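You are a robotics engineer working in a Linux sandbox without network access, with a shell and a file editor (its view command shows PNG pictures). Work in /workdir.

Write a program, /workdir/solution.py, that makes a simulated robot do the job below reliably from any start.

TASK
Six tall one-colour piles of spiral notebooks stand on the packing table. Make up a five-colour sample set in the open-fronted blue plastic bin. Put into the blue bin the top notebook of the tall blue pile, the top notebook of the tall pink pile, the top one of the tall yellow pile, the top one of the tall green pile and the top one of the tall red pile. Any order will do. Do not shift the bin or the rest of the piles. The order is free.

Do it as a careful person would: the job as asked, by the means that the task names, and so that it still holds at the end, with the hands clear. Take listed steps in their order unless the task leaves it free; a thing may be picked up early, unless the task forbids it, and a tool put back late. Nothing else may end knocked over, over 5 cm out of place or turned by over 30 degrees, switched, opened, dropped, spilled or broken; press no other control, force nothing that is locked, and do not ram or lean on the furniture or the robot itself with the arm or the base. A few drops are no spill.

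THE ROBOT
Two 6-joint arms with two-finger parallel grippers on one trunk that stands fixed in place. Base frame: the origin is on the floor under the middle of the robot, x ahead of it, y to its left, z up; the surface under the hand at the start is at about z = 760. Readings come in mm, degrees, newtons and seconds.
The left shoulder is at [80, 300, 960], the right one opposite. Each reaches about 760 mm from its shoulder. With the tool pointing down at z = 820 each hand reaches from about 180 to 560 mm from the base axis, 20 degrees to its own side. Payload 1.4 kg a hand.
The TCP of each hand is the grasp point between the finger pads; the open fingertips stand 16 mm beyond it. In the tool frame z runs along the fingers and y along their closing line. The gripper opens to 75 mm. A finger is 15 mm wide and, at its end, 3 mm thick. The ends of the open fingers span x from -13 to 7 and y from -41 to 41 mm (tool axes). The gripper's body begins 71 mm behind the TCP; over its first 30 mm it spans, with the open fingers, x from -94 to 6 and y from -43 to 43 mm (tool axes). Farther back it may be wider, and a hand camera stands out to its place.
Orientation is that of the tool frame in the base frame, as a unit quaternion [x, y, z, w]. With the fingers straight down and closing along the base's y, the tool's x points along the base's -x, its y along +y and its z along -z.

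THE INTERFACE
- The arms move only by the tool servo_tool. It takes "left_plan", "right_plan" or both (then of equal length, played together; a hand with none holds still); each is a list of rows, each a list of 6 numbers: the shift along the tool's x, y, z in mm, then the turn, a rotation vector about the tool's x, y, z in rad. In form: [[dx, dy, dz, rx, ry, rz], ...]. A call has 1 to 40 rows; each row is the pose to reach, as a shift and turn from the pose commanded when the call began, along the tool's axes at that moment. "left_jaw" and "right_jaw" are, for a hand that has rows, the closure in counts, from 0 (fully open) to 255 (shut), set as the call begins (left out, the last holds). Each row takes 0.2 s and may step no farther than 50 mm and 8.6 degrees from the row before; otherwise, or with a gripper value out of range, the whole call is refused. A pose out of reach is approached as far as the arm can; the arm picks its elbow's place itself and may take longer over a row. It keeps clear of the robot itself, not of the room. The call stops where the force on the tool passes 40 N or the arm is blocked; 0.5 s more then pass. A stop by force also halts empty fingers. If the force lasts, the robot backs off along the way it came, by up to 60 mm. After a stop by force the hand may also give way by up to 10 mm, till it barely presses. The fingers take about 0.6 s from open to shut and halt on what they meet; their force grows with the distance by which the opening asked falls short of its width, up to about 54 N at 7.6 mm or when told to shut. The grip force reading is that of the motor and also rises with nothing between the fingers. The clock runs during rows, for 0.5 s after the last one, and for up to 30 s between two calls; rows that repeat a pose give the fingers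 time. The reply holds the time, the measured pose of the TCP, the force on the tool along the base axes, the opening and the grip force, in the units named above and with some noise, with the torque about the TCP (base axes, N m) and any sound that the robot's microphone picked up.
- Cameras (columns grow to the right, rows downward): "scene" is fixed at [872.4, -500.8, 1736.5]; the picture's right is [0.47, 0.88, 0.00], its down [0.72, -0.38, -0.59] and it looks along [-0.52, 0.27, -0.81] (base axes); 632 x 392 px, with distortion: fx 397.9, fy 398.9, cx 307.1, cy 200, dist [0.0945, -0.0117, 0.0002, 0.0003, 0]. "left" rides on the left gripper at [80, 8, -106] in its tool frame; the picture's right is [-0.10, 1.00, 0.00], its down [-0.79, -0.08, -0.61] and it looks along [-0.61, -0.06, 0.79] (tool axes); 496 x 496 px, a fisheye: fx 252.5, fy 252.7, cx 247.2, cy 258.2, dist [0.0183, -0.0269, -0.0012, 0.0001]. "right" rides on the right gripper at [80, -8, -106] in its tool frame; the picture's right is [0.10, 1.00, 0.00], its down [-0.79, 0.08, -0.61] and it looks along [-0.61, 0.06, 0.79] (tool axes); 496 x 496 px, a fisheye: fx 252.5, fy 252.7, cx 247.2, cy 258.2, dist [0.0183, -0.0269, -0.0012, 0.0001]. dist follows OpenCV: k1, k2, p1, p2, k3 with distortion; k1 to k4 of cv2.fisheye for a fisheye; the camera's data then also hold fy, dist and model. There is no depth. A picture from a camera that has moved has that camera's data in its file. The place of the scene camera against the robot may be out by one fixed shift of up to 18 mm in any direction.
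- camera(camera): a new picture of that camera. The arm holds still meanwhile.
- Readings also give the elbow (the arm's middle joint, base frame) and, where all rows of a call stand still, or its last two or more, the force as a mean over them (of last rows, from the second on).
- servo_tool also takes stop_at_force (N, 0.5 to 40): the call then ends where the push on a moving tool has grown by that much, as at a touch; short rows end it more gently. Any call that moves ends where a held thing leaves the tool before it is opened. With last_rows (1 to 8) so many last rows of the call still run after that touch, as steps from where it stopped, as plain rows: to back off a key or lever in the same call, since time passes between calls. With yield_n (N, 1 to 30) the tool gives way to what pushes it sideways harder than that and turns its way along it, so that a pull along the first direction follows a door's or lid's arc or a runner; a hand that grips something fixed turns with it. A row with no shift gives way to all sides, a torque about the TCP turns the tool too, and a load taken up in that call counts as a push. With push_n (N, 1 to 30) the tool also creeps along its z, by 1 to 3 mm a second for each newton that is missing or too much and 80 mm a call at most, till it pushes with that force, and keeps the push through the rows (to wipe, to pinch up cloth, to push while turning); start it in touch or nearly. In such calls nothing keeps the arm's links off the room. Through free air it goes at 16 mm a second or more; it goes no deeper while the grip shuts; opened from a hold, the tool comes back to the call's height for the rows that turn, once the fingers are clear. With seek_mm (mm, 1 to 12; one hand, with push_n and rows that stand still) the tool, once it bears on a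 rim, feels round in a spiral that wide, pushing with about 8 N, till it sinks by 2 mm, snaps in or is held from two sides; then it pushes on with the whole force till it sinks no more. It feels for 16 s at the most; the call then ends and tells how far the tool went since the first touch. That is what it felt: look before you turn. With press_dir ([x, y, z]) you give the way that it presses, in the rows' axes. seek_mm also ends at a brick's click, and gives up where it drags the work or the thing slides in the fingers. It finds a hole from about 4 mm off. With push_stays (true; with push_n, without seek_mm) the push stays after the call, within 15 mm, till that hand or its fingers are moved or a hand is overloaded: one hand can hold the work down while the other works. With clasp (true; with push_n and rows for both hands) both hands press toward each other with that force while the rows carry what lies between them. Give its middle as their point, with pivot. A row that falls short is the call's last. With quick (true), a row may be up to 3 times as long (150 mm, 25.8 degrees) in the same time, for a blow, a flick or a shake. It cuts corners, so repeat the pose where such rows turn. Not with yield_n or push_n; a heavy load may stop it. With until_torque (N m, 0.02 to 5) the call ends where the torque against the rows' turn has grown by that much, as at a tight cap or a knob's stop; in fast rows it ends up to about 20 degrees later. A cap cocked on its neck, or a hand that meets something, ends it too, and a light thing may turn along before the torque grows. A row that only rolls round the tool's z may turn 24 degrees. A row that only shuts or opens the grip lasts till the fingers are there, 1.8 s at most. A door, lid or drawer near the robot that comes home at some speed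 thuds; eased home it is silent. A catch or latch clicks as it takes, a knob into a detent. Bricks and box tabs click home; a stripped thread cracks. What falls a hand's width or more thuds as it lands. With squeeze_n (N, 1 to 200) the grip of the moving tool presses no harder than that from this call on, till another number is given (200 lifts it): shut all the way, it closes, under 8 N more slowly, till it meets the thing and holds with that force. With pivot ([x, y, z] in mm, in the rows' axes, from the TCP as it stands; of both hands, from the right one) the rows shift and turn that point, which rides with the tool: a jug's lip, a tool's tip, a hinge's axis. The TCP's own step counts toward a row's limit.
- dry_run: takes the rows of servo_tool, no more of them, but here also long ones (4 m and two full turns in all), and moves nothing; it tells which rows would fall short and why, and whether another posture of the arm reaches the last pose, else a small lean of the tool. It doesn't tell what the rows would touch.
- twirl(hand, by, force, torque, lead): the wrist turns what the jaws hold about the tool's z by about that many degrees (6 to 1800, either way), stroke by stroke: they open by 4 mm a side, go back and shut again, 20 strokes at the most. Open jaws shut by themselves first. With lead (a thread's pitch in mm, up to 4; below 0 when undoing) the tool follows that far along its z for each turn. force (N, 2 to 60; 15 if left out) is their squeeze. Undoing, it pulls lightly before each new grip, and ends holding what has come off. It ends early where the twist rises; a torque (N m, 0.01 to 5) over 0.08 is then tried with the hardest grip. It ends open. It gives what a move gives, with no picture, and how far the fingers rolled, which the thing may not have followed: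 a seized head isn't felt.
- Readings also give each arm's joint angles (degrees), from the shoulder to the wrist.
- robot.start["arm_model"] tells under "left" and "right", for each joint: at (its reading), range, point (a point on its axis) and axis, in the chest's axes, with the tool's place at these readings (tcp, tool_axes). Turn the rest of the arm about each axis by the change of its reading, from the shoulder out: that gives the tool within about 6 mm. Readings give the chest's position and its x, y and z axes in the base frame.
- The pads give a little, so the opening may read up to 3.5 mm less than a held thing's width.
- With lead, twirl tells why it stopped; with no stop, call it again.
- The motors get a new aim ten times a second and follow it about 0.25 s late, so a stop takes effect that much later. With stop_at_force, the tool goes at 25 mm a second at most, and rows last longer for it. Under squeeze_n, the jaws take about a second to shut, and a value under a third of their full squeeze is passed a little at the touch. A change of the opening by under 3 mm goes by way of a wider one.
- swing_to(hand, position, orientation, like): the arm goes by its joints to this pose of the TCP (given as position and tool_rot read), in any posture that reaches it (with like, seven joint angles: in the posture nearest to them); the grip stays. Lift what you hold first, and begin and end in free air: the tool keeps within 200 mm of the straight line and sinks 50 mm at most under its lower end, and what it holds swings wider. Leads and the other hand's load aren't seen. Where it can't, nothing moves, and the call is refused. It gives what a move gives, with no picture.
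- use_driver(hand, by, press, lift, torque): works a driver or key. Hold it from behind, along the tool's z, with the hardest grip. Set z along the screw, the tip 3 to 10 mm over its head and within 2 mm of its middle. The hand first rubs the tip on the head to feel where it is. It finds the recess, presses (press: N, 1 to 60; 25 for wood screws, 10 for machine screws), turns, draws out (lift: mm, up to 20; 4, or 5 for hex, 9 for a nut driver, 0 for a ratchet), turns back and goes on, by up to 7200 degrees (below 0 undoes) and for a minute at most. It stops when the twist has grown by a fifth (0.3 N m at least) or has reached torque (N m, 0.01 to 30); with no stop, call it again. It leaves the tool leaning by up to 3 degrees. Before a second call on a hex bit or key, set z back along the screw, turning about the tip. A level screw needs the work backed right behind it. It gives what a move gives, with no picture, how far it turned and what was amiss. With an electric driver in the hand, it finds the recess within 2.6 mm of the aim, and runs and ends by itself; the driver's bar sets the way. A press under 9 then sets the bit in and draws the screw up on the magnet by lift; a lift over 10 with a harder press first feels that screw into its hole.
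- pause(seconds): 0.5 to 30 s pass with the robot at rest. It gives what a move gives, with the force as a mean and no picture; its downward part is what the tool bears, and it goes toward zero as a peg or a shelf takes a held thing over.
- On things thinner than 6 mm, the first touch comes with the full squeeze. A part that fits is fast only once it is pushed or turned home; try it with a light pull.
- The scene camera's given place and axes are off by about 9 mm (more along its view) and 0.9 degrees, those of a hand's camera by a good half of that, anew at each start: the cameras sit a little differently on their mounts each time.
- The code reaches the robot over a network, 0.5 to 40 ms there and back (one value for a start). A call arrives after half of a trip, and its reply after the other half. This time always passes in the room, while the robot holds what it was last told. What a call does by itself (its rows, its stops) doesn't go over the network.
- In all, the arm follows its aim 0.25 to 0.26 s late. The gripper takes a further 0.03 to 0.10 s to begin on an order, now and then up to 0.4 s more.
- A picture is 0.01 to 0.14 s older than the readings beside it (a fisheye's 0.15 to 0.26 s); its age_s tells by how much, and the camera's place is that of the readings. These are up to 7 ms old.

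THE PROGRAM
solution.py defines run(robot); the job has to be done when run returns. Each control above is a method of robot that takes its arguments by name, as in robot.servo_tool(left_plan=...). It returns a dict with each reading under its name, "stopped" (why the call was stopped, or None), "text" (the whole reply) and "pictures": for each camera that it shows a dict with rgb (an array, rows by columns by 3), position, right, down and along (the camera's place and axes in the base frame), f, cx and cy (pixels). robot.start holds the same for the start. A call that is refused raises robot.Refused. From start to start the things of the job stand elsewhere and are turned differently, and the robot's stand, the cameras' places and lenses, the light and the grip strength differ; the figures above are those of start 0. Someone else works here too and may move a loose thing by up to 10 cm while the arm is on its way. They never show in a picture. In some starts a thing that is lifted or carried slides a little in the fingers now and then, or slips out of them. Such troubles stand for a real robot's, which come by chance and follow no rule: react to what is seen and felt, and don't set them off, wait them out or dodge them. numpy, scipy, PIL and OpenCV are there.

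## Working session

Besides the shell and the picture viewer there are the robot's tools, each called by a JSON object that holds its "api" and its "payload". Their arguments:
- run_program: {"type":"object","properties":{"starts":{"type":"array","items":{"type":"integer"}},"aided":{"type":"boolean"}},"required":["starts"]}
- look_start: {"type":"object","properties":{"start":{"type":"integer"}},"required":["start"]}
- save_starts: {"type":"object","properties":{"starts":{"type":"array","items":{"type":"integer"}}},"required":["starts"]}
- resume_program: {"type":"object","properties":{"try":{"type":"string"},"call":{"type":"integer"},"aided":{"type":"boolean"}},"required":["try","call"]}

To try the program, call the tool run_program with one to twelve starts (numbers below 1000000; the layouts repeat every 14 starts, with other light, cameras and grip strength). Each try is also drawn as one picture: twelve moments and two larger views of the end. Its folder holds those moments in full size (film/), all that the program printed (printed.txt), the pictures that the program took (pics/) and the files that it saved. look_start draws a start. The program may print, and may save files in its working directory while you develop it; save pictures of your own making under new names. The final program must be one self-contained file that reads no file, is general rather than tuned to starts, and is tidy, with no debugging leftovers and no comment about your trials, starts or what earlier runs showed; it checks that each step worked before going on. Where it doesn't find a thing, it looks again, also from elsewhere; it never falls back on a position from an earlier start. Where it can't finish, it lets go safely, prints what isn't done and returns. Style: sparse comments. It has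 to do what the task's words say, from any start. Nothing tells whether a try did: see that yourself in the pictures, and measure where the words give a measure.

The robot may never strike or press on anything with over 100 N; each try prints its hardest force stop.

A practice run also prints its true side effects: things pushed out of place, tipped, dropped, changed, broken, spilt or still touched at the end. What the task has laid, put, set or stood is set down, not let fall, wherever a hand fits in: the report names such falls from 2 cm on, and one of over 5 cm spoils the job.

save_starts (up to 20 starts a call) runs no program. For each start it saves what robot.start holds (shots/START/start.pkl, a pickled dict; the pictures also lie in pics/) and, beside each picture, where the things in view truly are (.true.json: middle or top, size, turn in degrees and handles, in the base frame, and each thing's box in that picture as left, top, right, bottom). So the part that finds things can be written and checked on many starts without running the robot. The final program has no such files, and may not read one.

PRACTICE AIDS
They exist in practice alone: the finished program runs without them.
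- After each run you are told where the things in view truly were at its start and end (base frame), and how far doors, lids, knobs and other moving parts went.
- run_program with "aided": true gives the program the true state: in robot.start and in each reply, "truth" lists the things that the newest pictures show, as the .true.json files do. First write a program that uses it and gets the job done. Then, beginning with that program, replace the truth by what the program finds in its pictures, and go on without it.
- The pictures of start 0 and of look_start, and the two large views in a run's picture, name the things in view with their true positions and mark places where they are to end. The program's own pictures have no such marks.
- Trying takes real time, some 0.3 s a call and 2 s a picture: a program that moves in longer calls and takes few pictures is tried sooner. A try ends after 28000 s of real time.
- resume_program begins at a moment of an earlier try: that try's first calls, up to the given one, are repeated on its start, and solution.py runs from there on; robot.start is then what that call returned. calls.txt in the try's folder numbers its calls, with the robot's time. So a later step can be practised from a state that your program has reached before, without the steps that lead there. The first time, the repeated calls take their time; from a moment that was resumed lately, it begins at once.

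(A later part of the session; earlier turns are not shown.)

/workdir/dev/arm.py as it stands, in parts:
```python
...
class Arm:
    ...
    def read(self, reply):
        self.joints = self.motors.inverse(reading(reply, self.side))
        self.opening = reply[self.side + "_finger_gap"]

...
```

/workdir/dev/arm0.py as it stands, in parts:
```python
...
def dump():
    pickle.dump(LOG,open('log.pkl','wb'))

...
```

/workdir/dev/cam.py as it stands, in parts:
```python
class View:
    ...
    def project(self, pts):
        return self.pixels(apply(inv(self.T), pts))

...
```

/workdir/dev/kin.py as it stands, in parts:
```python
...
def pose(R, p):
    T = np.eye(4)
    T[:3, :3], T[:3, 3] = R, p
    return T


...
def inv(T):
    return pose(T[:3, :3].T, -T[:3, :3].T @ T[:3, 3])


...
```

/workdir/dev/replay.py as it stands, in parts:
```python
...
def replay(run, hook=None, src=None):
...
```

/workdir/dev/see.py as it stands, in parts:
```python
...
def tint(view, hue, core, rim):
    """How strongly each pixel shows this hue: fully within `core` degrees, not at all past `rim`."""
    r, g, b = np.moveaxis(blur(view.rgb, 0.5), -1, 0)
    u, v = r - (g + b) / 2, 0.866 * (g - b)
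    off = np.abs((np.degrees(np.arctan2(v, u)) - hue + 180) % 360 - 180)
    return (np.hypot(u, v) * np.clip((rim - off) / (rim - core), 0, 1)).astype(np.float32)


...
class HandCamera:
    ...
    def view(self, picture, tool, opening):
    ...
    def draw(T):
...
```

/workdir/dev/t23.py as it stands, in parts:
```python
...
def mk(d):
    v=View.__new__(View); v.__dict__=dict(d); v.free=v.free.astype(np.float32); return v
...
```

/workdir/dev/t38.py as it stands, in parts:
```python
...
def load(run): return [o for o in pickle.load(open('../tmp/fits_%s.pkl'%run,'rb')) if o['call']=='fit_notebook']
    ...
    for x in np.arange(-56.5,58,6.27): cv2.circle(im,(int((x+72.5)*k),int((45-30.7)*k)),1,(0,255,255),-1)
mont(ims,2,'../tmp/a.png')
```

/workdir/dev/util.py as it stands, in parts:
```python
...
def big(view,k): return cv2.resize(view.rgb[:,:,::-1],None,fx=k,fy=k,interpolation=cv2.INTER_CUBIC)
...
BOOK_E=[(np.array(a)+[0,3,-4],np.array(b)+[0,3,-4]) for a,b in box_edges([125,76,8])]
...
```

```bash
cd /workdir/dev; cat plan.py arm.py
```

```text
PINCH_DEPTH, FINGER_TRAVEL, LAYER = 15.5, 33.5, 10.0
NEAR_EDGE, FAR_END = np.array([-62.5, 0.0, -THICK]), np.array([62.5, 0.0, -THICK / 2])
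BOOK_BALLS = np.array([(x, y, -4, 5) for x in (-58, -20, 20, 58) for y in (-37, 0, 37)], float)
CHEST = (np.eye(4), np.array([-150.0, -420, 0]), np.array([175.0, 420, 885]))
TABLES = (np.eye(4), np.array([0.0, -1500, 0]), np.array([1500.0, 1500, 825]))

# side: 1 with the camera away from the spiral; pitch: fingers against the cover; skew: fingers within its plane.
Grasp = namedtuple("Grasp", "side pitch skew")
# way: 1 with the foot toward the bin's back wall; swerve: off the bin's axis; face: 1 with the cover up.
Lean = namedtuple("Lean", "way swerve pitch face")
Pick = namedtuple("Pick", "above before edge under shut lifted away")
Place = namedtuple("Place", "hover low down deepest loose lay out lying")


def hand_balls(opening):
    y = opening / 2
    finger = [(4, y + 2, 13, 3), (-10, y + 2, 13, 3), (1, y + 4, -5, 5), (-25, y + 4, -5, 5), (-1, y + 8, -25, 8),
              (-44, y + 8, -25, 8), (-1, y + 13, -42, 8), (-66, y + 13, -42, 8)]
    finger = np.array(finger + [(x, y + 21, z, 6) for x in (-88, -44, 1) for z in (-56, -68)])
    body = [(x, v, z, 8) for x in (-86, -44, -2) for v in (-37, 37) for z in (-79, -97)]
    behind = [(-44, 0, -115, 37), (-44, 0, -166, 42), (80, 0, -106, 26), (48, 0, -122, 15), (15, 0, -135, 15)]
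    return np.vstack([finger, finger * [1, -1, 1, 1], body, behind])


OPEN_HAND, SHUT_HAND = hand_balls(75), hand_balls(THICK)


def carried(T, balls):
    return np.column_stack([apply(T, balls[:, :3]), balls[:, 3]])


def loaded_hand(grip):
    return np.vstack([SHUT_HAND, carried(inv(grip), BOOK_BALLS)])


def room(kin, tools, balls, boxes):
    """The least distance in mm from the hand and wrist to any box over these tool poses."""
    every = []
    for T in tools:
        _, elbow, pitch, wrist, across, _ = kin.frames(kin.inverse(T))
        joints = [pitch, 0.75 * pitch + 0.25 * elbow, wrist - 35 * across, wrist - 70 * across]
        every += [carried(T, balls), np.column_stack([joints, [42, 38, 38, 38]])]
    every, least = np.vstack(every), np.inf
    for frame, low, high in boxes:
        p = apply(inv(frame), every[:, :3])
        d = np.maximum(low - p, p - high)
        least = min(least, (np.linalg.norm(np.maximum(d, 0), axis=1) + np.minimum(d.max(1), 0) - every[:, 3]).min())
    return least


def bin_block(bin_, spare):
    return bin_, np.array([-118 - spare, -75 - spare, -50]), np.array([118 + spare, 75 + spare, BIN_TALL])


def bin_sides(bin_):
    spans = [((-118, 69.5, -50), (150, 130, BIN_TALL)), ((-118, -130, -50), (150, -69.5, BIN_TALL)),
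             ((111, -75, -50), (170, 75, BIN_TALL)), ((99, -75, 105), (170, 75, BIN_TALL)),
             ((-135, -75, -50), (-110, 75, BIN_LIP))]
    return [(bin_, np.array(low), np.array(high)) for low, high in spans]


def pile_boxes(books):
    """Keep-out boxes for the piles and for whatever stands beyond the ends of their row."""
    books = [levelled(T) for T in books]
    if not books:
        return [(np.eye(4), np.array([0.0, -1500, 0]), np.array([1500.0, 1500, 940]))]
    boxes = [(T, np.array([-62.5, -45, -300]), np.array([100, 55, 2])) for T in books]
    order = sorted(books, key=lambda T: apply(inv(books[0]), T[:3, 3])[1])
    for T, s in ((order[0], -1), (order[-1], 1)):
        for near, beside, top in ((-55, 75, 30), (-165, 185, 30)):
            ends = sorted([s * beside, s * 600])
            boxes.append((T, np.array([near, ends[0], -300]), np.array([200, ends[1], top])))
    return boxes


def hold(grasp):
    """The tool in the frame of the notebook that it holds."""
    R = turn(UP, grasp.skew) @ np.array([grasp.side * LEFT, grasp.side * UP, AHEAD]).T
    lead = max(R[0] @ corner for corner in ((6, 0, 16), (-10, 0, 16)))
    at_edge = np.array([-62.5, 4 + 20 * grasp.side, -THICK / 2])
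    return pose(R, at_edge + R[:, 2] * (PINCH_DEPTH - lead) / R[0, 2])


def pick_poses(book, grasp):
    """The lower finger goes under the overhang, tips the notebook up about its far edge and pinches it."""
    tipped, grip = spin(LEFT, grasp.pitch, NEAR_EDGE), hold(grasp)
    under = shift(0, 0, -8) @ tipped @ shift(0, 0, FINGER_TRAVEL) @ grip
    raised = np.radians(grasp.pitch + 4)
    shut = shift(LENGTH * (1 - np.cos(raised)), 0, LENGTH * np.sin(raised)) @ tipped @ grip
    return Pick(*[book @ T for T in (shift(-50, 0, 85) @ under, shift(-38, 0, 0) @ under, shift(-20, 0, 0) @ under,
                                     under, shut, shift(-8, 0, 22) @ shut, shift(-60, 0, 55) @ shut)])


def pick_cost(kin, book, grasp, boxes):
    poses = pick_poses(book, grasp)
    reach = min(kin.margin(T) for T in poses)
    if reach < 3:
        return np.inf
    space = min(room(kin, [poses.above, poses.before], OPEN_HAND, boxes),
                room(kin, [poses.under], OPEN_HAND[OPEN_HAND[:, 2] < -20], boxes))
    return np.inf if space < 0 else 0.5 * max(0, 12 - reach) + 0.4 * max(0, 15 - space)


def place_poses(kin, bin_, stack, grip, lean, boxes):
    """Stands the notebook on its far end in the bin, then lets its near end down on the lower finger.

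    `stack` holds the notebooks that lie there, in the bin's frame. Gives the poses and a cost.
    """
    flip = spin(AHEAD, 0 if lean.face > 0 else 180)
    ends = [lean.way * T[0, 3] + 62.5 for T in stack]
    ahead = min([90 - 0.7 * abs(lean.swerve)] + [end - 12 for end in ends[-1:] if end > 70])
    level, lowest = (BIN_FLOOR + LAYER * sum(end + doubt > ahead for end in ends) for doubt in (10, -10))
    lying = shift(lean.way * (ahead - 62.5), 0, level) @ spin(UP, (0 if lean.way > 0 else 180) + lean.swerve)
    foot = bin_ @ lying @ shift(62.5, 0, 0)

    def leaning(pitch, height):
        return foot @ shift(0, 0, height + 4) @ spin(LEFT, pitch) @ flip @ shift(*-FAR_END) @ grip

    def centring(T, limit):
        return bin_[:3, 1] * np.clip(-apply(inv(bin_) @ T, [-44, 0, -61])[1], -limit, limit)

    aside = centring(leaning(lean.pitch, 0), 12 * max(0, 1 - abs(lean.swerve) / 15))
    down, low = shift(*aside) @ leaning(lean.pitch, 0), shift(*aside / 2) @ leaning(lean.pitch, 35)
    deepest = shift(*bin_[:3, 2] * (lowest - level - 6)) @ down
    reach = min(kin.margin(down), kin.margin(low))
    if reach < 3:
        return None, np.inf
    hovers = [shift(*-15 * foot[:3, 0]) @ leaning(lean.pitch - flatter, BIN_TALL - level + 22)
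              for flatter in (0, 8, 16, 24, 32)]
    hover = max(hovers, key=lambda T: min(kin.margin(T), 12))
    entry = [between(hover, low, share) for share in (0, 0.25, 0.5, 0.75, 1)] + [down]
    reach = min(reach, *[kin.margin(T) for T in entry[:4]])
    if reach < 3:
        return None, np.inf
    axis, _, normal = (foot @ spin(LEFT, lean.pitch))[:3, :3].T
    loose = shift(*8 * axis + centring(down, 8)) @ down
    boxes = boxes + bin_sides(bin_)
    space = min(room(kin, entry, loaded_hand(grip), boxes),
                room(kin, [loose], OPEN_HAND, boxes) - 3)
    if space < 4:
        return None, np.inf

    def near_end(pitch):
        return (foot @ spin(LEFT, pitch))[:3, 0] * -LENGTH

    lay, out, drop = [], [shift(*-38 * axis) @ loose], near_end(lean.pitch - 15)[2]
    for pitch in np.arange(lean.pitch - 20, 7, -5):
        end = near_end(pitch)
        overlap = np.clip((end[2] - 14) / -axis[2], 8, 22)
        T = shift(*end - near_end(lean.pitch) + FINGER_TRAVEL * normal + (overlap - PINCH_DEPTH) * axis) @ down
        T = shift(*centring(T, 14)) @ T
        free = shift(*-(overlap + 14) * axis) @ T
        risen = shift(0, 0, max(10, bin_[2, 3] + BIN_TALL + 15 - free[2, 3])) @ free
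        if min(kin.margin(P) for P in (T, free, risen)) < 2 or room(kin, [T, free, risen], OPEN_HAND, boxes) < 13:
            break
        lay, out, drop = lay + [T], [free, risen], end[2]
    cost = 0.5 * max(0, 12 - reach) + 0.6 * max(0, 14 - space) + 0.06 * drop + 0.1 * (level - lowest)
    lying = shift(*aside @ bin_[:3, :3]) @ lying @ shift(0, 0, 6) @ flip @ shift(0, 0, 4)
    return Place(hover, low, down, deepest, loose, lay, out + [hover], lying), cost


GRASPS = sorted(((side < 0) + 0.2 * abs(pitch - 25) + 0.15 * abs(skew) + 0.003 * skew ** 2, Grasp(side, pitch, skew))
                for side, pitch, skew in product((1, -1), (15, 20, 25, 30, 35), (0, 10, -10, 20, -20, 30, -30)))
LEANS = sorted((0.15 * abs(swerve) + 0.06 * abs(pitch - 58) + 3 * (face < 0), Lean(way, swerve, pitch, face))
               for way, swerve, pitch, face in product((1, -1), (0, 8, -8, 16, -16, 24, -24),
                                                       (42, 50, 58, 66, 74), (1, -1)))


def best_place(kin, bin_, stack, grip, boxes, limit=np.inf):
    best = None, None, limit
    for base, lean in LEANS:
        if base >= best[2]:
            break
        poses, cost = place_poses(kin, bin_, stack, grip, lean, boxes)
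        if base + cost < best[2]:
            best = lean, poses, base + cost
    return best


def route(kin, start, goal, balls, boxes):
    """A path through joint space, arched as much as it takes to stay clear."""
    needed = min(25, room(kin, [kin.forward(start), kin.forward(goal)], balls, boxes) - 2)
    for arch in (0, 5, 10, 16, 24, 32):
        def joints(share):
            q = start + (goal - start) * share + np.sin(np.pi * share) * np.array([0, -arch, 0, 0, 0, 0])
            return np.clip(q, kin.LOW, kin.HIGH)

        path = [kin.forward(joints(share)) for share in np.linspace(0, 1, 25)]
        if room(kin, path, balls, boxes) >= needed:
            steps = np.array([gap(A, B) for A, B in zip(path, path[1:])]).max(0)
            rows = int(np.ceil(1.5 * 24 * max(steps[0] / 40, steps[1] / 7))) + 1
            t = np.arange(1, rows + 1) / rows
            return [joints(share) for share in t * t * (3 - 2 * t)]
    return None


class Setback(Exception):
    """A step did not work out."""


class Arm:
    """Follows the commanded joints (`aim`) and the measured ones (`joints`); soft joints keep the two apart."""

    def __init__(self, robot, side):
        self.robot, self.side = robot, side
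        self.motors, self.kin = Kinematics(side), Kinematics(side)
        self.read(robot.start)
        self.aim, self.sag = self.joints, np.zeros(6)
        self.camera = HandCamera(robot.start["pictures"][side], self.now)
        self.camera.view(robot.start["pictures"][side], self.now, self.opening)
        self.sightings, self.way_out = [], []
        self.load, self.way_in = None, None

    @property
    def now(self):
        return self.kin.forward(self.joints)

    @property
    def lag(self):
        return self.aim - self.joints

    @property
    def friction(self):
        """Degrees by which each joint trails its aim while it turns, on top of its sag."""
        reach = np.linalg.norm((self.now[:3, 3] - self.kin.foot)[:2])
        return np.array([0.17, 0.2 + 0.001 * reach, 0.3, 0.25, 0.15, 0.2])

    @property
    def rest(self):
        return self.kin.forward(np.array([30 if self.side == "left" else -30, -5, 95, 60, 0, 0]))

    def lookout(self, yaw):
        return self.kin.forward(np.array([yaw if self.side == "left" else -yaw, 0, 82, 82, 0, 0]))

    def read(self, reply):
        self.joints = self.motors.inverse(reading(reply, self.side))
        self.opening = reply[self.side + "_finger_gap"]

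    def play(self, path, jaw=None):
        for first in range(0, len(path), 40):
            part = np.clip(path[first:first + 40], Kinematics.LOW + 0.5, Kinematics.HIGH - 0.5)
            start, before = inv(self.motors.forward(self.aim)), self.joints
            last_step = part[-1] - np.vstack([self.aim, part])[-3:][0]
            rows = [six(start @ self.motors.forward(q)).tolist() for q in part]
            order = {self.side + "_plan": rows} | ({} if jaw is None else {self.side + "_jaw": jaw})
            try:
                reply = self.robot.servo_tool(**order)
            except self.robot.Refused as refusal:
                raise Setback(f"the {self.side} arm refused a move: {refusal}") from None
            self.read(reply)
            self.aim = self.joints if reply["stopped"] else part[-1]
            turned = self.joints - before
            self.sag = np.where((np.abs(turned) > 0.3) & (turned * last_step > 0),
                                self.lag - self.friction * np.sign(turned),
                                np.clip(self.sag, self.lag - self.friction, self.lag + self.friction))
            if reply["stopped"]:
                raise Setback(f"the {self.side} arm {reply['stopped']}")
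            if self.load is not None and jaw is None and not self.holds():
                self.load = None
                raise Setback("the notebook has left the fingers")

    def grip(self, jaw, rows=4):
        self.play([self.aim] * rows, jaw)

    def holds(self):
        return 5 < self.opening < 12

    def glide(self, *goals, step=20.0, lag=None, jaw=None):
        """Straight lines through the goals, with the aim ahead of each joint by as much as it will trail."""
        lag = self.lag if lag is None else lag
        q, friction, path = self.aim - lag, self.friction, []
        for start, goal in zip((self.kin.forward(q),) + goals, goals):
            far, angle = gap(start, goal)
            rows = int(max(far / step, angle / 5)) + 1
            for row in range(1, rows + 1):
                change = self.kin.inverse(between(start, goal, row / rows)) - q
                lag = lag + (self.sag + friction * np.sign(change) - lag) * (1 - np.exp(-np.abs(change) / 0.2))
                q = q + change
                path.append(q + lag)
        self.play(path + path[-1:], jaw)

    def settle(self, goal, within, step=20.0, tries=4):
        for _ in range(tries):
            if max(gap(self.now, goal)) < within:
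                return
            self.glide(goal, step=step)
        if gap(self.now, goal)[0] > within + 5:
            raise Setback(f"the {self.side} arm does not get where it should")

    def travel(self, goal, boxes):
        self.withdraw()
        balls = OPEN_HAND if self.load is None else loaded_hand(self.load)
        for rise in (0, 30, 40):
            if rise:
                self.glide(shift(0, 0, rise) @ self.now)
            path = route(self.kin, self.joints, self.kin.inverse(goal), balls, boxes)
            if path is not None:
                return self.play(np.array(path + path[-1:]) + self.lag)
        raise Setback(f"the {self.side} arm has no clear way")

    def withdraw(self):
        """Leaves a tight spot by the way laid out for that, and opens a hand that holds nothing."""
        way, self.way_out = self.way_out, []
        if not self.holds():
            self.load = None
        if way:
            self.glide(*way, step=15)
        if self.load is None and self.opening < 70:
            self.grip(0)

    def look(self):
        picture = self.robot.camera(camera=self.side)["pictures"][self.side]
        self.joints = self.motors.inverse(View(picture).T @ inv(self.camera.given))
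        return self.camera.view(picture, self.now, self.opening)

    def learn(self, seen, expected, spread):
        """Refits the joints' bias to things seen where they are roughly known; gives `seen` under the new bias."""
        relative = inv(self.now) @ seen
        self.sightings.append((self.joints, relative, expected, spread))

        def misses(bias):
            each = [offset(known, self.motors.forward(q + bias) @ T) / s for q, T, known, s in self.sightings]
            return np.concatenate(each + [bias / 3])

        self.kin.bias = least_squares(misses, self.kin.bias, bounds=(-8, 8), loss="soft_l1").x
        return self.now @ relative
```

```bash
cd /workdir/dev; cat kin.py cam.py dbg.py util.py t23.py replay.py build.sh strip.py
```

```text
"""Pinches the top notebook of five piles by its overhanging end and lays each one into the blue bin."""
from collections import namedtuple
from contextlib import contextmanager
from itertools import product

import cv2
import numpy as np
from scipy.optimize import least_squares
from scipy.spatial.transform import Rotation as Rot

AHEAD, LEFT, UP = np.eye(3)


def unit(v):
    return np.asarray(v, float) / np.linalg.norm(v)


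def turn(axis, deg):
    return cv2.Rodrigues(unit(axis) * np.radians(deg))[0]


def cross(a, b):
    return np.array([a[1] * b[2] - a[2] * b[1], a[2] * b[0] - a[0] * b[2], a[0] * b[1] - a[1] * b[0]])


def pose(R, p):
    T = np.eye(4)
    T[:3, :3], T[:3, 3] = R, p
    return T


def shift(x=0.0, y=0.0, z=0.0):
    return pose(np.eye(3), [x, y, z])


def spin(axis, deg, about=(0.0, 0.0, 0.0)):
    R = turn(axis, deg)
    return pose(R, about - R @ about)


def inv(T):
    return pose(T[:3, :3].T, -T[:3, :3].T @ T[:3, 3])


def apply(T, pts):
    return np.asarray(pts, float) @ T[:3, :3].T + T[:3, 3]


def six(T):
    return np.r_[T[:3, 3], Rot.from_matrix(T[:3, :3]).as_rotvec()]


def from_six(v):
    return pose(cv2.Rodrigues(np.array(v[3:], float))[0], v[:3])


def gap(A, B):
    d = six(inv(A) @ B)
    return np.linalg.norm(d[:3]), np.degrees(np.linalg.norm(d[3:]))


def between(A, B, share):
    return A @ from_six(six(inv(A) @ B) * share)


def heading_of(T):
    return np.degrees(np.arctan2(T[1, 0], T[0, 0]))


def levelled(T):
    return pose(turn(UP, heading_of(T)), T[:3, 3])


class Kinematics:
    """Joints as read, in degrees: yaw, upper arm, elbow, wrist pitch, wrist side, roll; `bias` makes them true."""
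    UPPER, FORE, LINK, CRANK = 264.0, 252.2, 74.0, 13.8
    WRIST = np.array([-44.0, 0.0, -166.3])
    LOW = np.array([-140.0, -88, 20, -88, -88, -118])
    HIGH = np.array([140.0, 118, 175, 88, 88, 118])

    def __init__(self, side):
        self.foot = np.array([60.0, 300.0 if side == "left" else -300.0, 960.0])
        self.bias = np.zeros(6)

    def frames(self, q):
        q = q + self.bias
        yaw = turn(UP, q[0])
        out, normal = yaw[:, 0], yaw[:, 1]

        def along(deg):
            return out * np.sin(np.radians(deg)) + UP * np.cos(np.radians(deg))

        shoulder = self.foot + 20 * out
        elbow = shoulder + self.UPPER * along(q[1])
        pitch = elbow + self.FORE * along(q[1] + q[2] - self.CRANK)
        link = along(q[1] + q[2] + q[3])
        wrist = pitch + self.LINK * link
        across = cross(normal, link)
        R = turn(across, q[4]) @ np.array([across, normal, link]).T @ turn(UP, q[5])
        return shoulder, elbow, pitch, wrist, across, pose(R, wrist - R @ self.WRIST)

    def forward(self, q):
        return self.frames(q)[-1]

    def inverse(self, T):
        R = T[:3, :3]
        w = apply(T, self.WRIST) - self.foot
        yaw = np.arctan2(w[1], w[0])
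        out = np.array([np.cos(yaw), np.sin(yaw), 0.0])
        normal = cross(UP, out)
        total = np.arctan2(R[:, 2] @ out, R[2, 2]) % (2 * np.pi)
        link = out * np.sin(total) + UP * np.cos(total)
        side = -np.degrees(np.arcsin(np.clip(R[:, 2] @ normal, -1, 1)))
        across = cross(normal, link)
        roll = np.degrees(np.arctan2(-across @ R[:, 1], across @ R[:, 0]))
        d = w - 20 * out - self.LINK * link
        r = np.linalg.norm(d)
        c = np.clip((r * r - self.UPPER ** 2 - self.FORE ** 2) / (2 * self.UPPER * self.FORE), -1, 1)
        bend = np.arccos(c)
        upper = np.arctan2(d @ out, d[2]) - np.arctan2(self.FORE * np.sin(bend), self.UPPER + self.FORE * c)
        upper, elbow = np.degrees(upper), np.degrees(bend) + self.CRANK
        return np.array([np.degrees(yaw), upper, elbow, np.degrees(total) - upper - elbow, side, roll]) - self.bias

    def margin(self, T):
        """Degrees left to the nearest joint limit or to the stretched elbow."""
        q = self.inverse(T)
        return min((q - self.LOW).min(), (self.HIGH - q).min(), q[2] + min(0, self.bias[2]) - self.CRANK - 15)


def reading(reply, side):
    return pose(Rot.from_quat(reply[side + "_tool_rot"]).as_matrix(), reply[side + "_position"])


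class View:
    """One picture with its lens; `T` takes camera coordinates to the base frame."""

    def __init__(self, pic):
        self.rgb = np.ascontiguousarray(pic["rgb"])
        u, _, vt = np.linalg.svd(np.c_[pic["right"], pic["down"], pic["along"]])
        self.T = pose(u @ vt, pic["position"])
        self.f = np.array([pic["f"], pic.get("fy", pic["f"])])
        self.c = np.array([pic["cx"], pic["cy"]])
        self.dist = np.array(pic.get("dist", np.zeros(5)), float)
        self.fisheye = pic.get("model") == "fisheye"
        self.free = np.ones(self.rgb.shape[:2], np.float32)
        self.K = np.array([[self.f[0], 0, self.c[0]], [0, self.f[1], self.c[1]], [0, 0, 1]])

    def pixels(self, p):
        """Pixels of points given in camera coordinates."""
        x, y, z = p[..., 0], p[..., 1], p[..., 2]
        k = self.dist
        if self.fisheye:
            r = np.maximum(np.hypot(x, y), 1e-9)
            t = np.arctan2(r, z)
            t2 = np.minimum(t * t, 2.0)
            s = t * (1 + t2 * (k[0] + t2 * (k[1] + t2 * (k[2] + t2 * k[3])))) / r
            return np.stack([x * s, y * s], -1) * self.f + self.c
        x, y = x / np.maximum(z, 1e-3), y / np.maximum(z, 1e-3)
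        r2 = np.minimum(x * x + y * y, 2.0)
        s = 1 + r2 * (k[0] + r2 * (k[1] + r2 * k[4]))
        return np.stack([x * s + 2 * k[2] * x * y + k[3] * (r2 + 2 * x * x),
                         y * s + k[2] * (r2 + 2 * y * y) + 2 * k[3] * x * y], -1) * self.f + self.c

    def project(self, pts):
        return self.pixels(apply(inv(self.T), pts))

    def rays(self, uv):
        """Unit rays through pixels, in camera coordinates."""
        uv = np.asarray(uv, float).reshape(-1, 2)
        if self.fisheye:
            d = (uv - self.c) / self.f
            r = np.maximum(np.linalg.norm(d, axis=1), 1e-9)
            t = np.linspace(0, 1.4, 300)
            k = self.dist
            t = np.interp(r, t * (1 + k[0] * t ** 2 + k[1] * t ** 4 + k[2] * t ** 6 + k[3] * t ** 8), t)
            return np.c_[d * (np.sin(t) / r)[:, None], np.cos(t)]
        d = np.c_[cv2.undistortPoints(uv[:, None], self.K, self.dist)[:, 0], np.ones(len(uv))]
        return d / np.linalg.norm(d, axis=1)[:, None]

    def on_level(self, uv, z):
        d = self.rays(uv) @ self.T[:3, :3].T
        return self.T[:3, 3] + d * ((z - self.T[2, 3]) / np.minimum(d[:, 2], -1e-3))[:, None]


import pickle, traceback, time
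np.set_printoptions(precision=1, suppress=True, linewidth=200)
LOG = []; WALL=[0,0]; T0=time.time()
def note(*a):
    print(file=open('notes.txt','a'), *[('%.2f' % x if isinstance(x, float) else tuple(x) if isinstance(x, tuple) else x) for x in a], flush=True)
def held(arm, tag):
    arm.look(); r = LOG[-1][1]
    for u in r.get('truth', []):
        if u['name'] == 'spiral notebook' and 10 < u['tilt'] < 170: note('  true', tag, u['centre'], u['tilt'], u['foot_top_z'], apply(inv(arm.now), u['centre']))
class Spy:
    def __init__(self, robot): self.robot, self.start, self.Refused = robot, robot.start, robot.Refused
    def servo_tool(self, **k):
        t=time.time(); r = self.robot.servo_tool(**k); WALL[0]+=time.time()-t; LOG.append(('move', dict({a: b for a, b in r.items() if a != 'pictures'}, order=k)))
        for a in r:
            if 'reach' in a or 'sound' in a or 'heard' in a: note('!!', r['t'], a, r[a])
        if r['stopped']: note('!! STOP', r['t'], r['stopped'])
        return r
    def camera(self, **k):
        t=time.time(); r = self.robot.camera(**k); WALL[1]+=time.time()-t; LOG.append(('look', r))
        for u in r.get('truth', []):
            if u['name'] == 'parts bin':
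                key = (u['centre'], u['yaw'])
                if key != getattr(self, 'bin', None): note('  true bin', key)
                self.bin = key
        return r
_play = Arm.play
def play(self, *a):
    try: return _play(self, *a)
    finally: LOG[-1][1].update(aim=self.aim, joints=self.joints, side=self.side)
Arm.play = play
_run = run
def run(robot):
    spy = Spy(robot)
    try: _run(spy)
    except Exception as e:
        note(traceback.format_exc()); print(repr(e))
        for c in ('scene', 'left', 'right'): spy.camera(camera=c)
    note('wall', time.time()-T0, WALL, time.process_time())
    pickle.dump([('start', robot.start)] + LOG, open('log.pkl', 'wb'))
import pickle, json, sys
from mont import mont
np.set_printoptions(precision=1,suppress=True,linewidth=200)
def box_edges(size):
    s=np.array(size)/2; E=[]
    for ax in range(3):
        o=[i for i in range(3) if i!=ax]
        for a in (-1,1):
            for b in (-1,1):
                p=np.zeros(3); p[o[0]]=a*s[o[0]]; p[o[1]]=b*s[o[1]]; q=p.copy(); p[ax]=-s[ax]; q[ax]=s[ax]; E.append((p,q))
    return E
def draw(im,view,T,edges,col,k=1):
    for p,q in edges:
        uv=(view.project(apply(T,np.linspace(p,q,12)))+0.5)*k-0.5
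        cv2.polylines(im,[np.round(np.clip(uv,-1e4,1e4)*16).astype(np.int32)],False,col,1,cv2.LINE_AA,4)
def big(view,k): return cv2.resize(view.rgb[:,:,::-1],None,fx=k,fy=k,interpolation=cv2.INTER_CUBIC)
def truthT(t): return pose(turn(UP,t['yaw']),t['centre'])
def loadpic(f):
    p=json.load(open(f+'.json')); p['rgb']=cv2.imread(f+'.png')[:,:,::-1].copy(); return p
BOOK_E=[(np.array(a)+[0,3,-4],np.array(b)+[0,3,-4]) for a,b in box_edges([125,76,8])]
def BIN_E(): return [(w[i-1],w[i]) for w in bin_walls()[:4] for i in range(4)]
def truth(i):
    th=json.load(open(f'../shots/{i}/pics/000_scene.true.json'))['things']
    b=[t for t in th if t['name']=='parts bin'][0]
    nb=[t for t in th if t['name']=='spiral notebook'][:5]
    B={c:pose(turn(UP,t['yaw']-90),np.array(t['centre'])+[0,0,4]) for c,t in zip(['blue','pink','yellow','red','green'],nb)}
    return B,pose(turn(UP,b['yaw']+90),b['centre'][:2]+[760])
LAY=[0,1,2,3,5,6,7,8,9,10,12,13]
import sys,glob
exec(open('kin.py').read()+open('cam.py').read()+open('see.py').read()+open('plan.py').read()+open('arm.py').read()+open('job.py').read()+open('util.py').read())
def mk(d):
    v=View.__new__(View); v.__dict__=dict(d); v.free=v.free.astype(np.float32); return v
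if __name__=='__main__':
  for f in sorted(glob.glob('../tmp/fits_*.pkl'))[int(sys.argv[1])::2]:
    line=f[-12:-4]
    for o in pickle.load(open(f,'rb')):
        kind='L' if o['guess'][2,3]<850 else 'O' if o['arg']==250 else 'A' if o['call']=='notebook_near' else 'f'
        if kind in 'LO': continue
        T,s=globals()[o['call']](mk(o['view']),o['colour'],o['guess'],o['arg']); d=np.linalg.norm(apply(T,NEAR_EDGE)-apply(o['T'],NEAR_EDGE))
        line+=(' |'+o['colour'][0] if kind=='A' else '')+' %2.0f'%(100*s)+('(%2.0f,%.0fmm)'%(100*o['score'],d) if d>1.5 or abs(s-o['score'])>0.04 else '')
    print(line)
import pickle,glob,sys,os
def replay(run, hook=None, src=None):
    d=glob.glob('/workdir/runs/%s*'%run)[0]; L=pickle.load(open(d+'/log.pkl','rb'))
    code=open(src or d+'/solution.py').read(); G={}
    os.chdir('/workdir/tmp'); exec(code,G); G['note']=lambda *a:None
    class R:
        start=L[0][1]; Refused=RuntimeError; i=0
        def nxt(s,k):
            s.i+=1
            if s.i>=len(L) or L[s.i][0]!=k: raise EOFError(s.i)
            return L[s.i][1]
        def servo_tool(s,**k): return s.nxt('move')
        def camera(s,**k): return s.nxt('look')
    r=R()
    if hook: hook(G,r)
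    try: G['_run'](G['Spy'](r))
    except Exception as e: print('end',repr(e))
    os.chdir('/workdir/dev'); return G,L
if __name__=='__main__':
  for run in sys.argv[1:]:
    obs=[]
    def hook(G,r):
        last={}
        look=G['Arm'].look
        def l2(s):
            v=look(s); v.tool=s.now.copy(); v.side=s.side; v.i=r.i; return v
        G['Arm'].look=l2
        for name in ('fit_notebook','fit_bin'):
            def wrap(f,name):
                def g(view,c,guess,*a):
                    T,sc=f(view,c,guess,*a)
                    if hasattr(view,'tool'): obs.append(dict(i=view.i,side=view.side,tool=view.tool,what=c if name=='fit_notebook' else 'bin',guess=guess,T=T,score=sc,mount=G['inv'](view.tool)@view.T,free=view.free>0.5))
                    return T,sc
                return g
            G[name]=wrap(G[name],name)
    replay(run,hook); pickle.dump(obs,open('/workdir/tmp/obs_%s.pkl'%run,'wb')); print(run,len(obs))
cd /workdir/dev
if [ "$1" = final ]; then cat kin.py cam.py see.py plan.py arm.py job.py | python3 strip.py > ../solution.py
else cat kin.py cam.py see.py plan.py arm.py job.py dbg.py > ../solution.py; fi
import sys,re
sys.stdout.write(''.join(l for l in sys.stdin if not re.match(r'\s*(note|held)\(',l)))
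```

View /workdir/runs/018_start119/film.png

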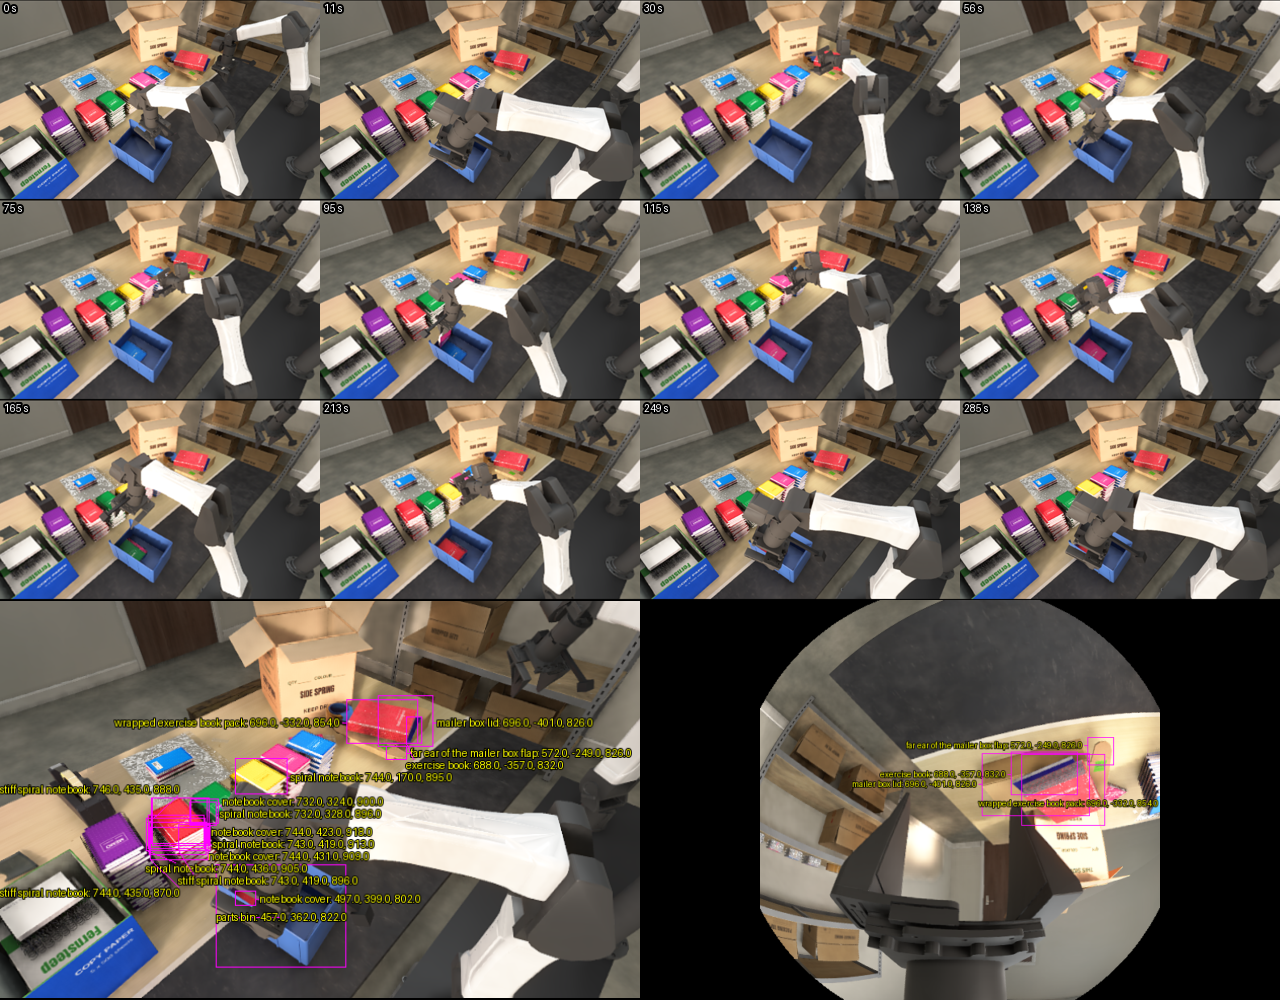

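```bash
cd /workdir/dev; cat > t47.py <<'E'
import pickle,sys,glob
import numpy as np
L=pickle.load(open(glob.glob('../runs/%s*'%sys.argv[1])[0]+'/log.pkl','rb'))
last={}
for i,(k,r) in enumerate(L):
    for u in r.get('truth',[]):
        if u['name']=='spiral notebook' and u['centre'][2]>885 and u['tilt']<5:
            key=(round(u['centre'][1]/60),)
    if 'truth' in r and k!='move':
        print(i,k,list(r['pictures']),r.get('t'),[(u['centre'],u['yaw'],u['tilt']) for u in r['truth'] if u['name']=='spiral notebook' and abs(u['centre'][1]-float(sys.argv[2]))<60])
E
python3 t47.py 018_start119 190 | cut -c1-220
```

```text
0 start ['scene', 'right', 'left'] 0.0 [([715.0, 192.0, 896.0], 90.0, 2)]
5 look ['scene'] None [([715.0, 192.0, 896.0], 90.0, 2)]
6 look ['scene'] None [([715.0, 192.0, 896.0], 90.0, 2)]
8 look ['left'] None [([715.0, 192.0, 896.0], 90.0, 2)]
10 look ['left'] None [([715.0, 192.0, 896.0], 90.0, 2)]
12 look ['left'] None [([715.0, 192.0, 896.0], 90.0, 2)]
14 look ['left'] None [([715.0, 192.0, 896.0], 90.0, 2)]
18 look ['left'] None [([715.0, 192.0, 896.0], 90.0, 2)]
20 look ['left'] None [([715.0, 192.0, 896.0], 90.0, 2)]
24 look ['left'] None [([715.0, 192.0, 896.0], 90.0, 2)]
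26 look ['left'] None [([715.0, 192.0, 896.0], 90.0, 2)]
29 look ['left'] None [([715.0, 192.0, 896.0], 90.0, 2)]
33 look ['left'] None [([715.0, 192.0, 896.0], 90.0, 2)]
38 look ['left'] None [([715.0, 192.0, 896.0], 90.0, 2)]
40 look ['left'] None [([715.0, 192.0, 896.0], 90.0, 2)]
43 look ['left'] None [([715.0, 192.0, 896.0], 90.0, 2)]
45 look ['left'] None [([715.0, 192.0, 896.0], 90.0, 2)]
47 look ['left'] None [([715.0, 192.0, 896.0], 90.0, 2)]
54 look ['left'] None [([715.0, 192.0, 896.0], 90.0, 2)]
56 look ['left'] None [([715.0, 192.0, 896.0], 90.0, 2)]
58 look ['left'] None [([715.0, 192.0, 896.0], 90.0, 2)]
63 look ['left'] None [([715.0, 192.0, 896.0], 90.0, 2)]
68 look ['left'] None [([715.0, 192.0, 896.0], 90.0, 2)]
70 look ['left'] None [([715.0, 192.0, 896.0], 90.0, 2), ([734.0, 204.0, 888.0], -89.0, 2), ([737.0, 188.0, 878.0], 92.0, 2)]
72 look ['left'] None [([715.0, 192.0, 896.0], 90.0, 2), ([734.0, 204.0, 888.0], -89.0, 2), ([737.0, 188.0, 878.0], 92.0, 2)]
75 look ['left'] None [([715.0, 192.0, 896.0], 90.0, 2)]
77 look ['left'] None [([715.0, 192.0, 896.0], 90.0, 2)]
82 look ['left'] None [([715.0, 192.0, 896.0], 90.0, 2)]
85 look ['left'] None [([715.0, 192.0, 896.0], 90.0, 2)]
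89 look ['left'] None [([715.0, 192.0, 896.0], 90.0, 2)]
91 look ['left'] None [([715.0, 192.0, 896.0], 90.0, 2)]
94 look ['left'] None [([715.0, 192.0, 896.0], 90.0, 2)]
98 look ['left'] None [([715.0, 192.0, 896.0], 90.0, 2)]
103 look ['left'] None [([715.0, 192.0, 896.0], 90.0, 2)]
105 look ['left'] None [([715.0, 192.0, 896.0], 90.0, 2)]
107 look ['left'] None [([715.0, 192.0, 896.0], 90.0, 2)]
109 look ['left'] None [([715.0, 192.0, 896.0], 90.0, 2)]
112 look ['left'] None [([715.0, 192.0, 896.0], 90.0, 2)]
116 look ['left'] None [([715.0, 192.0, 896.0], 90.0, 2)]
118 look ['left'] None [([715.0, 192.0, 896.0], 90.0, 2)]
120 look ['left'] None [([715.0, 192.0, 896.0], 90.0, 2)]
124 look ['left'] None [([715.0, 192.0, 896.0], 90.0, 2)]
129 look ['left'] None [([715.0, 192.0, 896.0], 90.0, 2)]
132 look ['left'] None [([715.0, 192.0, 896.0], 90.0, 2), ([734.0, 204.0, 888.0], -89.0, 2), ([737.0, 188.0, 878.0], 92.0, 2)]
135 look ['left'] None [([715.0, 192.0, 896.0], 90.0, 2), ([734.0, 204.0, 888.0], -89.0, 2), ([737.0, 188.0, 878.0], 92.0, 2)]
141 look ['left'] None [([734.0, 168.0, 895.0], 96.0, 2), ([736.0, 197.0, 887.0], -88.0, 2), ([740.0, 182.0, 878.0], 93.0, 2)]
143 look ['scene'] None [([734.0, 168.0, 895.0], 96.0, 2)]
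145 look ['left'] None [([734.0, 168.0, 895.0], 96.0, 2), ([736.0, 197.0, 887.0], -88.0, 2), ([740.0, 182.0, 878.0], 93.0, 2)]
148 look ['left'] None [([734.0, 168.0, 895.0], 96.0, 2), ([736.0, 197.0, 887.0], -88.0, 2), ([740.0, 182.0, 878.0], 93.0, 2)]
150 look ['left'] None [([734.0, 168.0, 895.0], 96.0, 2), ([736.0, 197.0, 887.0], -88.0, 2), ([740.0, 182.0, 878.0], 93.0, 2)]
152 look ['left'] None [([734.0, 168.0, 895.0], 96.0, 2), ([736.0, 197.0, 887.0], -88.0, 2), ([740.0, 182.0, 878.0], 93.0, 2)]
155 look ['left'] None [([742.0, 169.0, 895.0], 95.0, 2), ([745.0, 198.0, 887.0], -89.0, 2), ([746.0, 182.0, 878.0], 93.0, 2)]
```

```bash
cd /workdir/dev; cat > t48.py <<'E'
__name__='x'; exec(open('t23.py').read())
from replay import replay
import os
run=sys.argv[1]; colour=sys.argv[2]
obs=[]
def hook(G,r):
    for name in ('notebook_near','fit_notebook'):
        def wrap(f,name):
            def g(view,c,guess,*a):
                depth[0]+=1
                T,sc=f(view,c,guess,*a)
                depth[0]-=1
                if depth[0]==0: obs.append(dict(i=r.i,view=dict(view.__dict__),colour=c,guess=guess.copy(),T=T,score=sc,call=name,arg=a[0],truth=L0[r.i][1].get('truth')))
                return T,sc
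            return g
        G[name]=wrap(G[name],name)
depth=[0]
L0=pickle.load(open(glob.glob('/workdir/runs/%s*'%run)[0]+'/log.pkl','rb'))
replay(run,hook)
pickle.dump(obs,open('../tmp/fits2_%s.pkl'%run,'wb'))
ims=[]
for o in obs:
    if o['colour']!=colour: continue
    v=mk(o['view']); im=big(v,2)
    draw(im,v,o['guess'],BOOK_E,(255,0,0),2); draw(im,v,o['T'],BOOK_E,(0,0,255),2)
    c=(v.project(o['guess'][:3,3])*2).astype(int); c=np.clip(c,200,992-200)
    im=im[c[1]-200:c[1]+200,c[0]-200:c[0]+200].copy()
    cv2.putText(im,'%d %s %.2f'%(o['i'],o['call'][:4],o['score']),(5,15),0,0.5,(0,255,0)); ims.append(im)
    print(o['i'],o['call'],o['score'],o['guess'][:3,3],o['T'][:3,3])
ims=ims[:12]
while len(ims)%4: ims.append(ims[0]*0)
cv2.imwrite('../tmp/a.png',np.vstack([np.hstack(ims[i:i+4]) for i in range(0,len(ims),4)]))
E
python3 t48.py 018_start119 yellow
```

```text
yellow: lost sight of the notebook
yellow: the left arm stopped in row 5 (left hand): the arm was blocked (hand on something outside); the commanded pose is now the measured one
yellow: the fingers missed the notebook
Not seen in the bin: yellow
70 notebook_near 0.5539705148731058 [716.5 183.9 912. ] [710.1 190.3 909. ]
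70 notebook_near 0.5539705148731058 [716.5 183.9 912. ] [710.1 190.3 909. ]
72 fit_notebook 0.5984680356609345 [710.3 189.2 909. ] [730.  189.7 893.3]
72 notebook_near 0.6141616029610921 [710.3 189.2 909. ] [735.1 187.9 874.2]
132 notebook_near 0.7553027108257164 [710.3 189.2 909. ] [745.  205.3 857.1]
135 notebook_near 0.7671771901069937 [744.  203.6 858.2] [754.8 153.7 850.2]
141 notebook_near 0.4184913478516414 [754.5 155.3 851.2] [839.7 310.6 807.1]
141 notebook_near 0.4871343685395698 [754.5 155.3 851.2] [872.9 351.3 781.4]
145 notebook_near 0.6311416198757055 [722.5 179.5 912. ] [708.3 189.8 924.7]
148 fit_notebook 0.615147016891708 [709.  189.3 924.6] [720.4 182.1 899.2]
148 notebook_near 0.8726860512557205 [709.  189.3 924.6] [723.7 165.2 910.5]
150 fit_notebook 0.8544448395028162 [723.7 165.2 910.5] [719.7 161.5 908.8]
152 fit_notebook 0.8489357187643839 [719.7 161.5 908.8] [720.5 164.2 907.4]
155 fit_notebook 0.8752554668818323 [720.5 164.2 907.4] [729.5 165.7 906.7]
```

View /workdir/tmp/a.png

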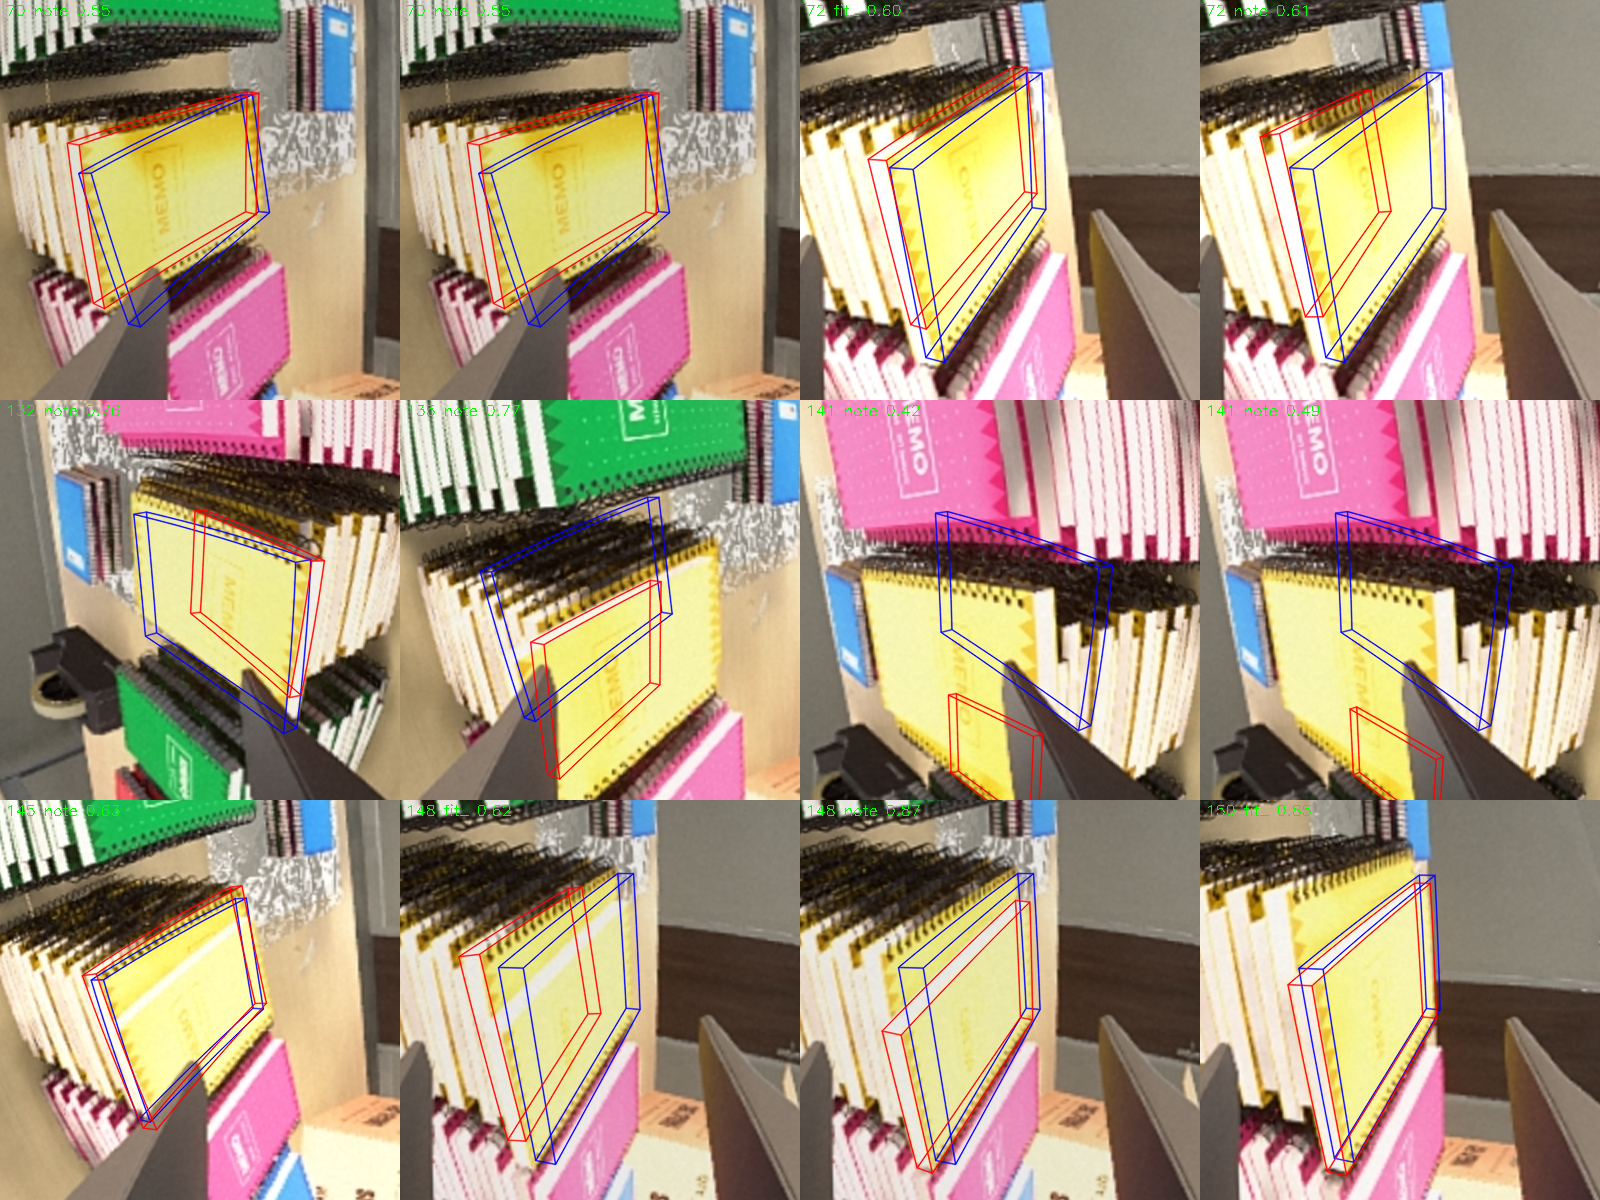

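```bash
cd /workdir/dev; cat > t49.py <<'E'
__name__='x'; exec(open('t23.py').read())
obs=pickle.load(open('../tmp/fits2_018_start119.pkl','rb'))
rows=[];seen=set()
for o in obs:
    if o['colour']!='yellow' or o['i'] not in (70,72,132,135) or o['i'] in seen: continue
    seen.add(o['i'])
    v=mk(o['view']); k=3; im=big(v,k)
    t=tint(v,53,16,27); t=cv2.resize(np.clip(t*1.2,0,255).astype(np.uint8),None,fx=k,fy=k,interpolation=cv2.INTER_CUBIC)
    c=(v.project([715,192,905])*k).astype(int); c=np.clip(c,230,496*k-230)
    w=np.s_[c[1]-230:c[1]+230,c[0]-230:c[0]+230]
    rows.append(np.vstack([im[w],np.dstack([t[w]]*3)]))
    print(v.rgb[c[1]//k,c[0]//k], (inv(pose(np.eye(3),[715,192,905]))@v.T)[:3,3])
cv2.imwrite('../tmp/a.png',np.hstack(rows))
E
python3 t49.py
```

```text
[225 221 131] [-198.6   50.3  166.5]
[255 255 185] [-191.2   65.7   79.9]
[239 238 167] [-188.7 -106.6  133.7]
[247 245 164] [-159.1   97.5  123.1]
```

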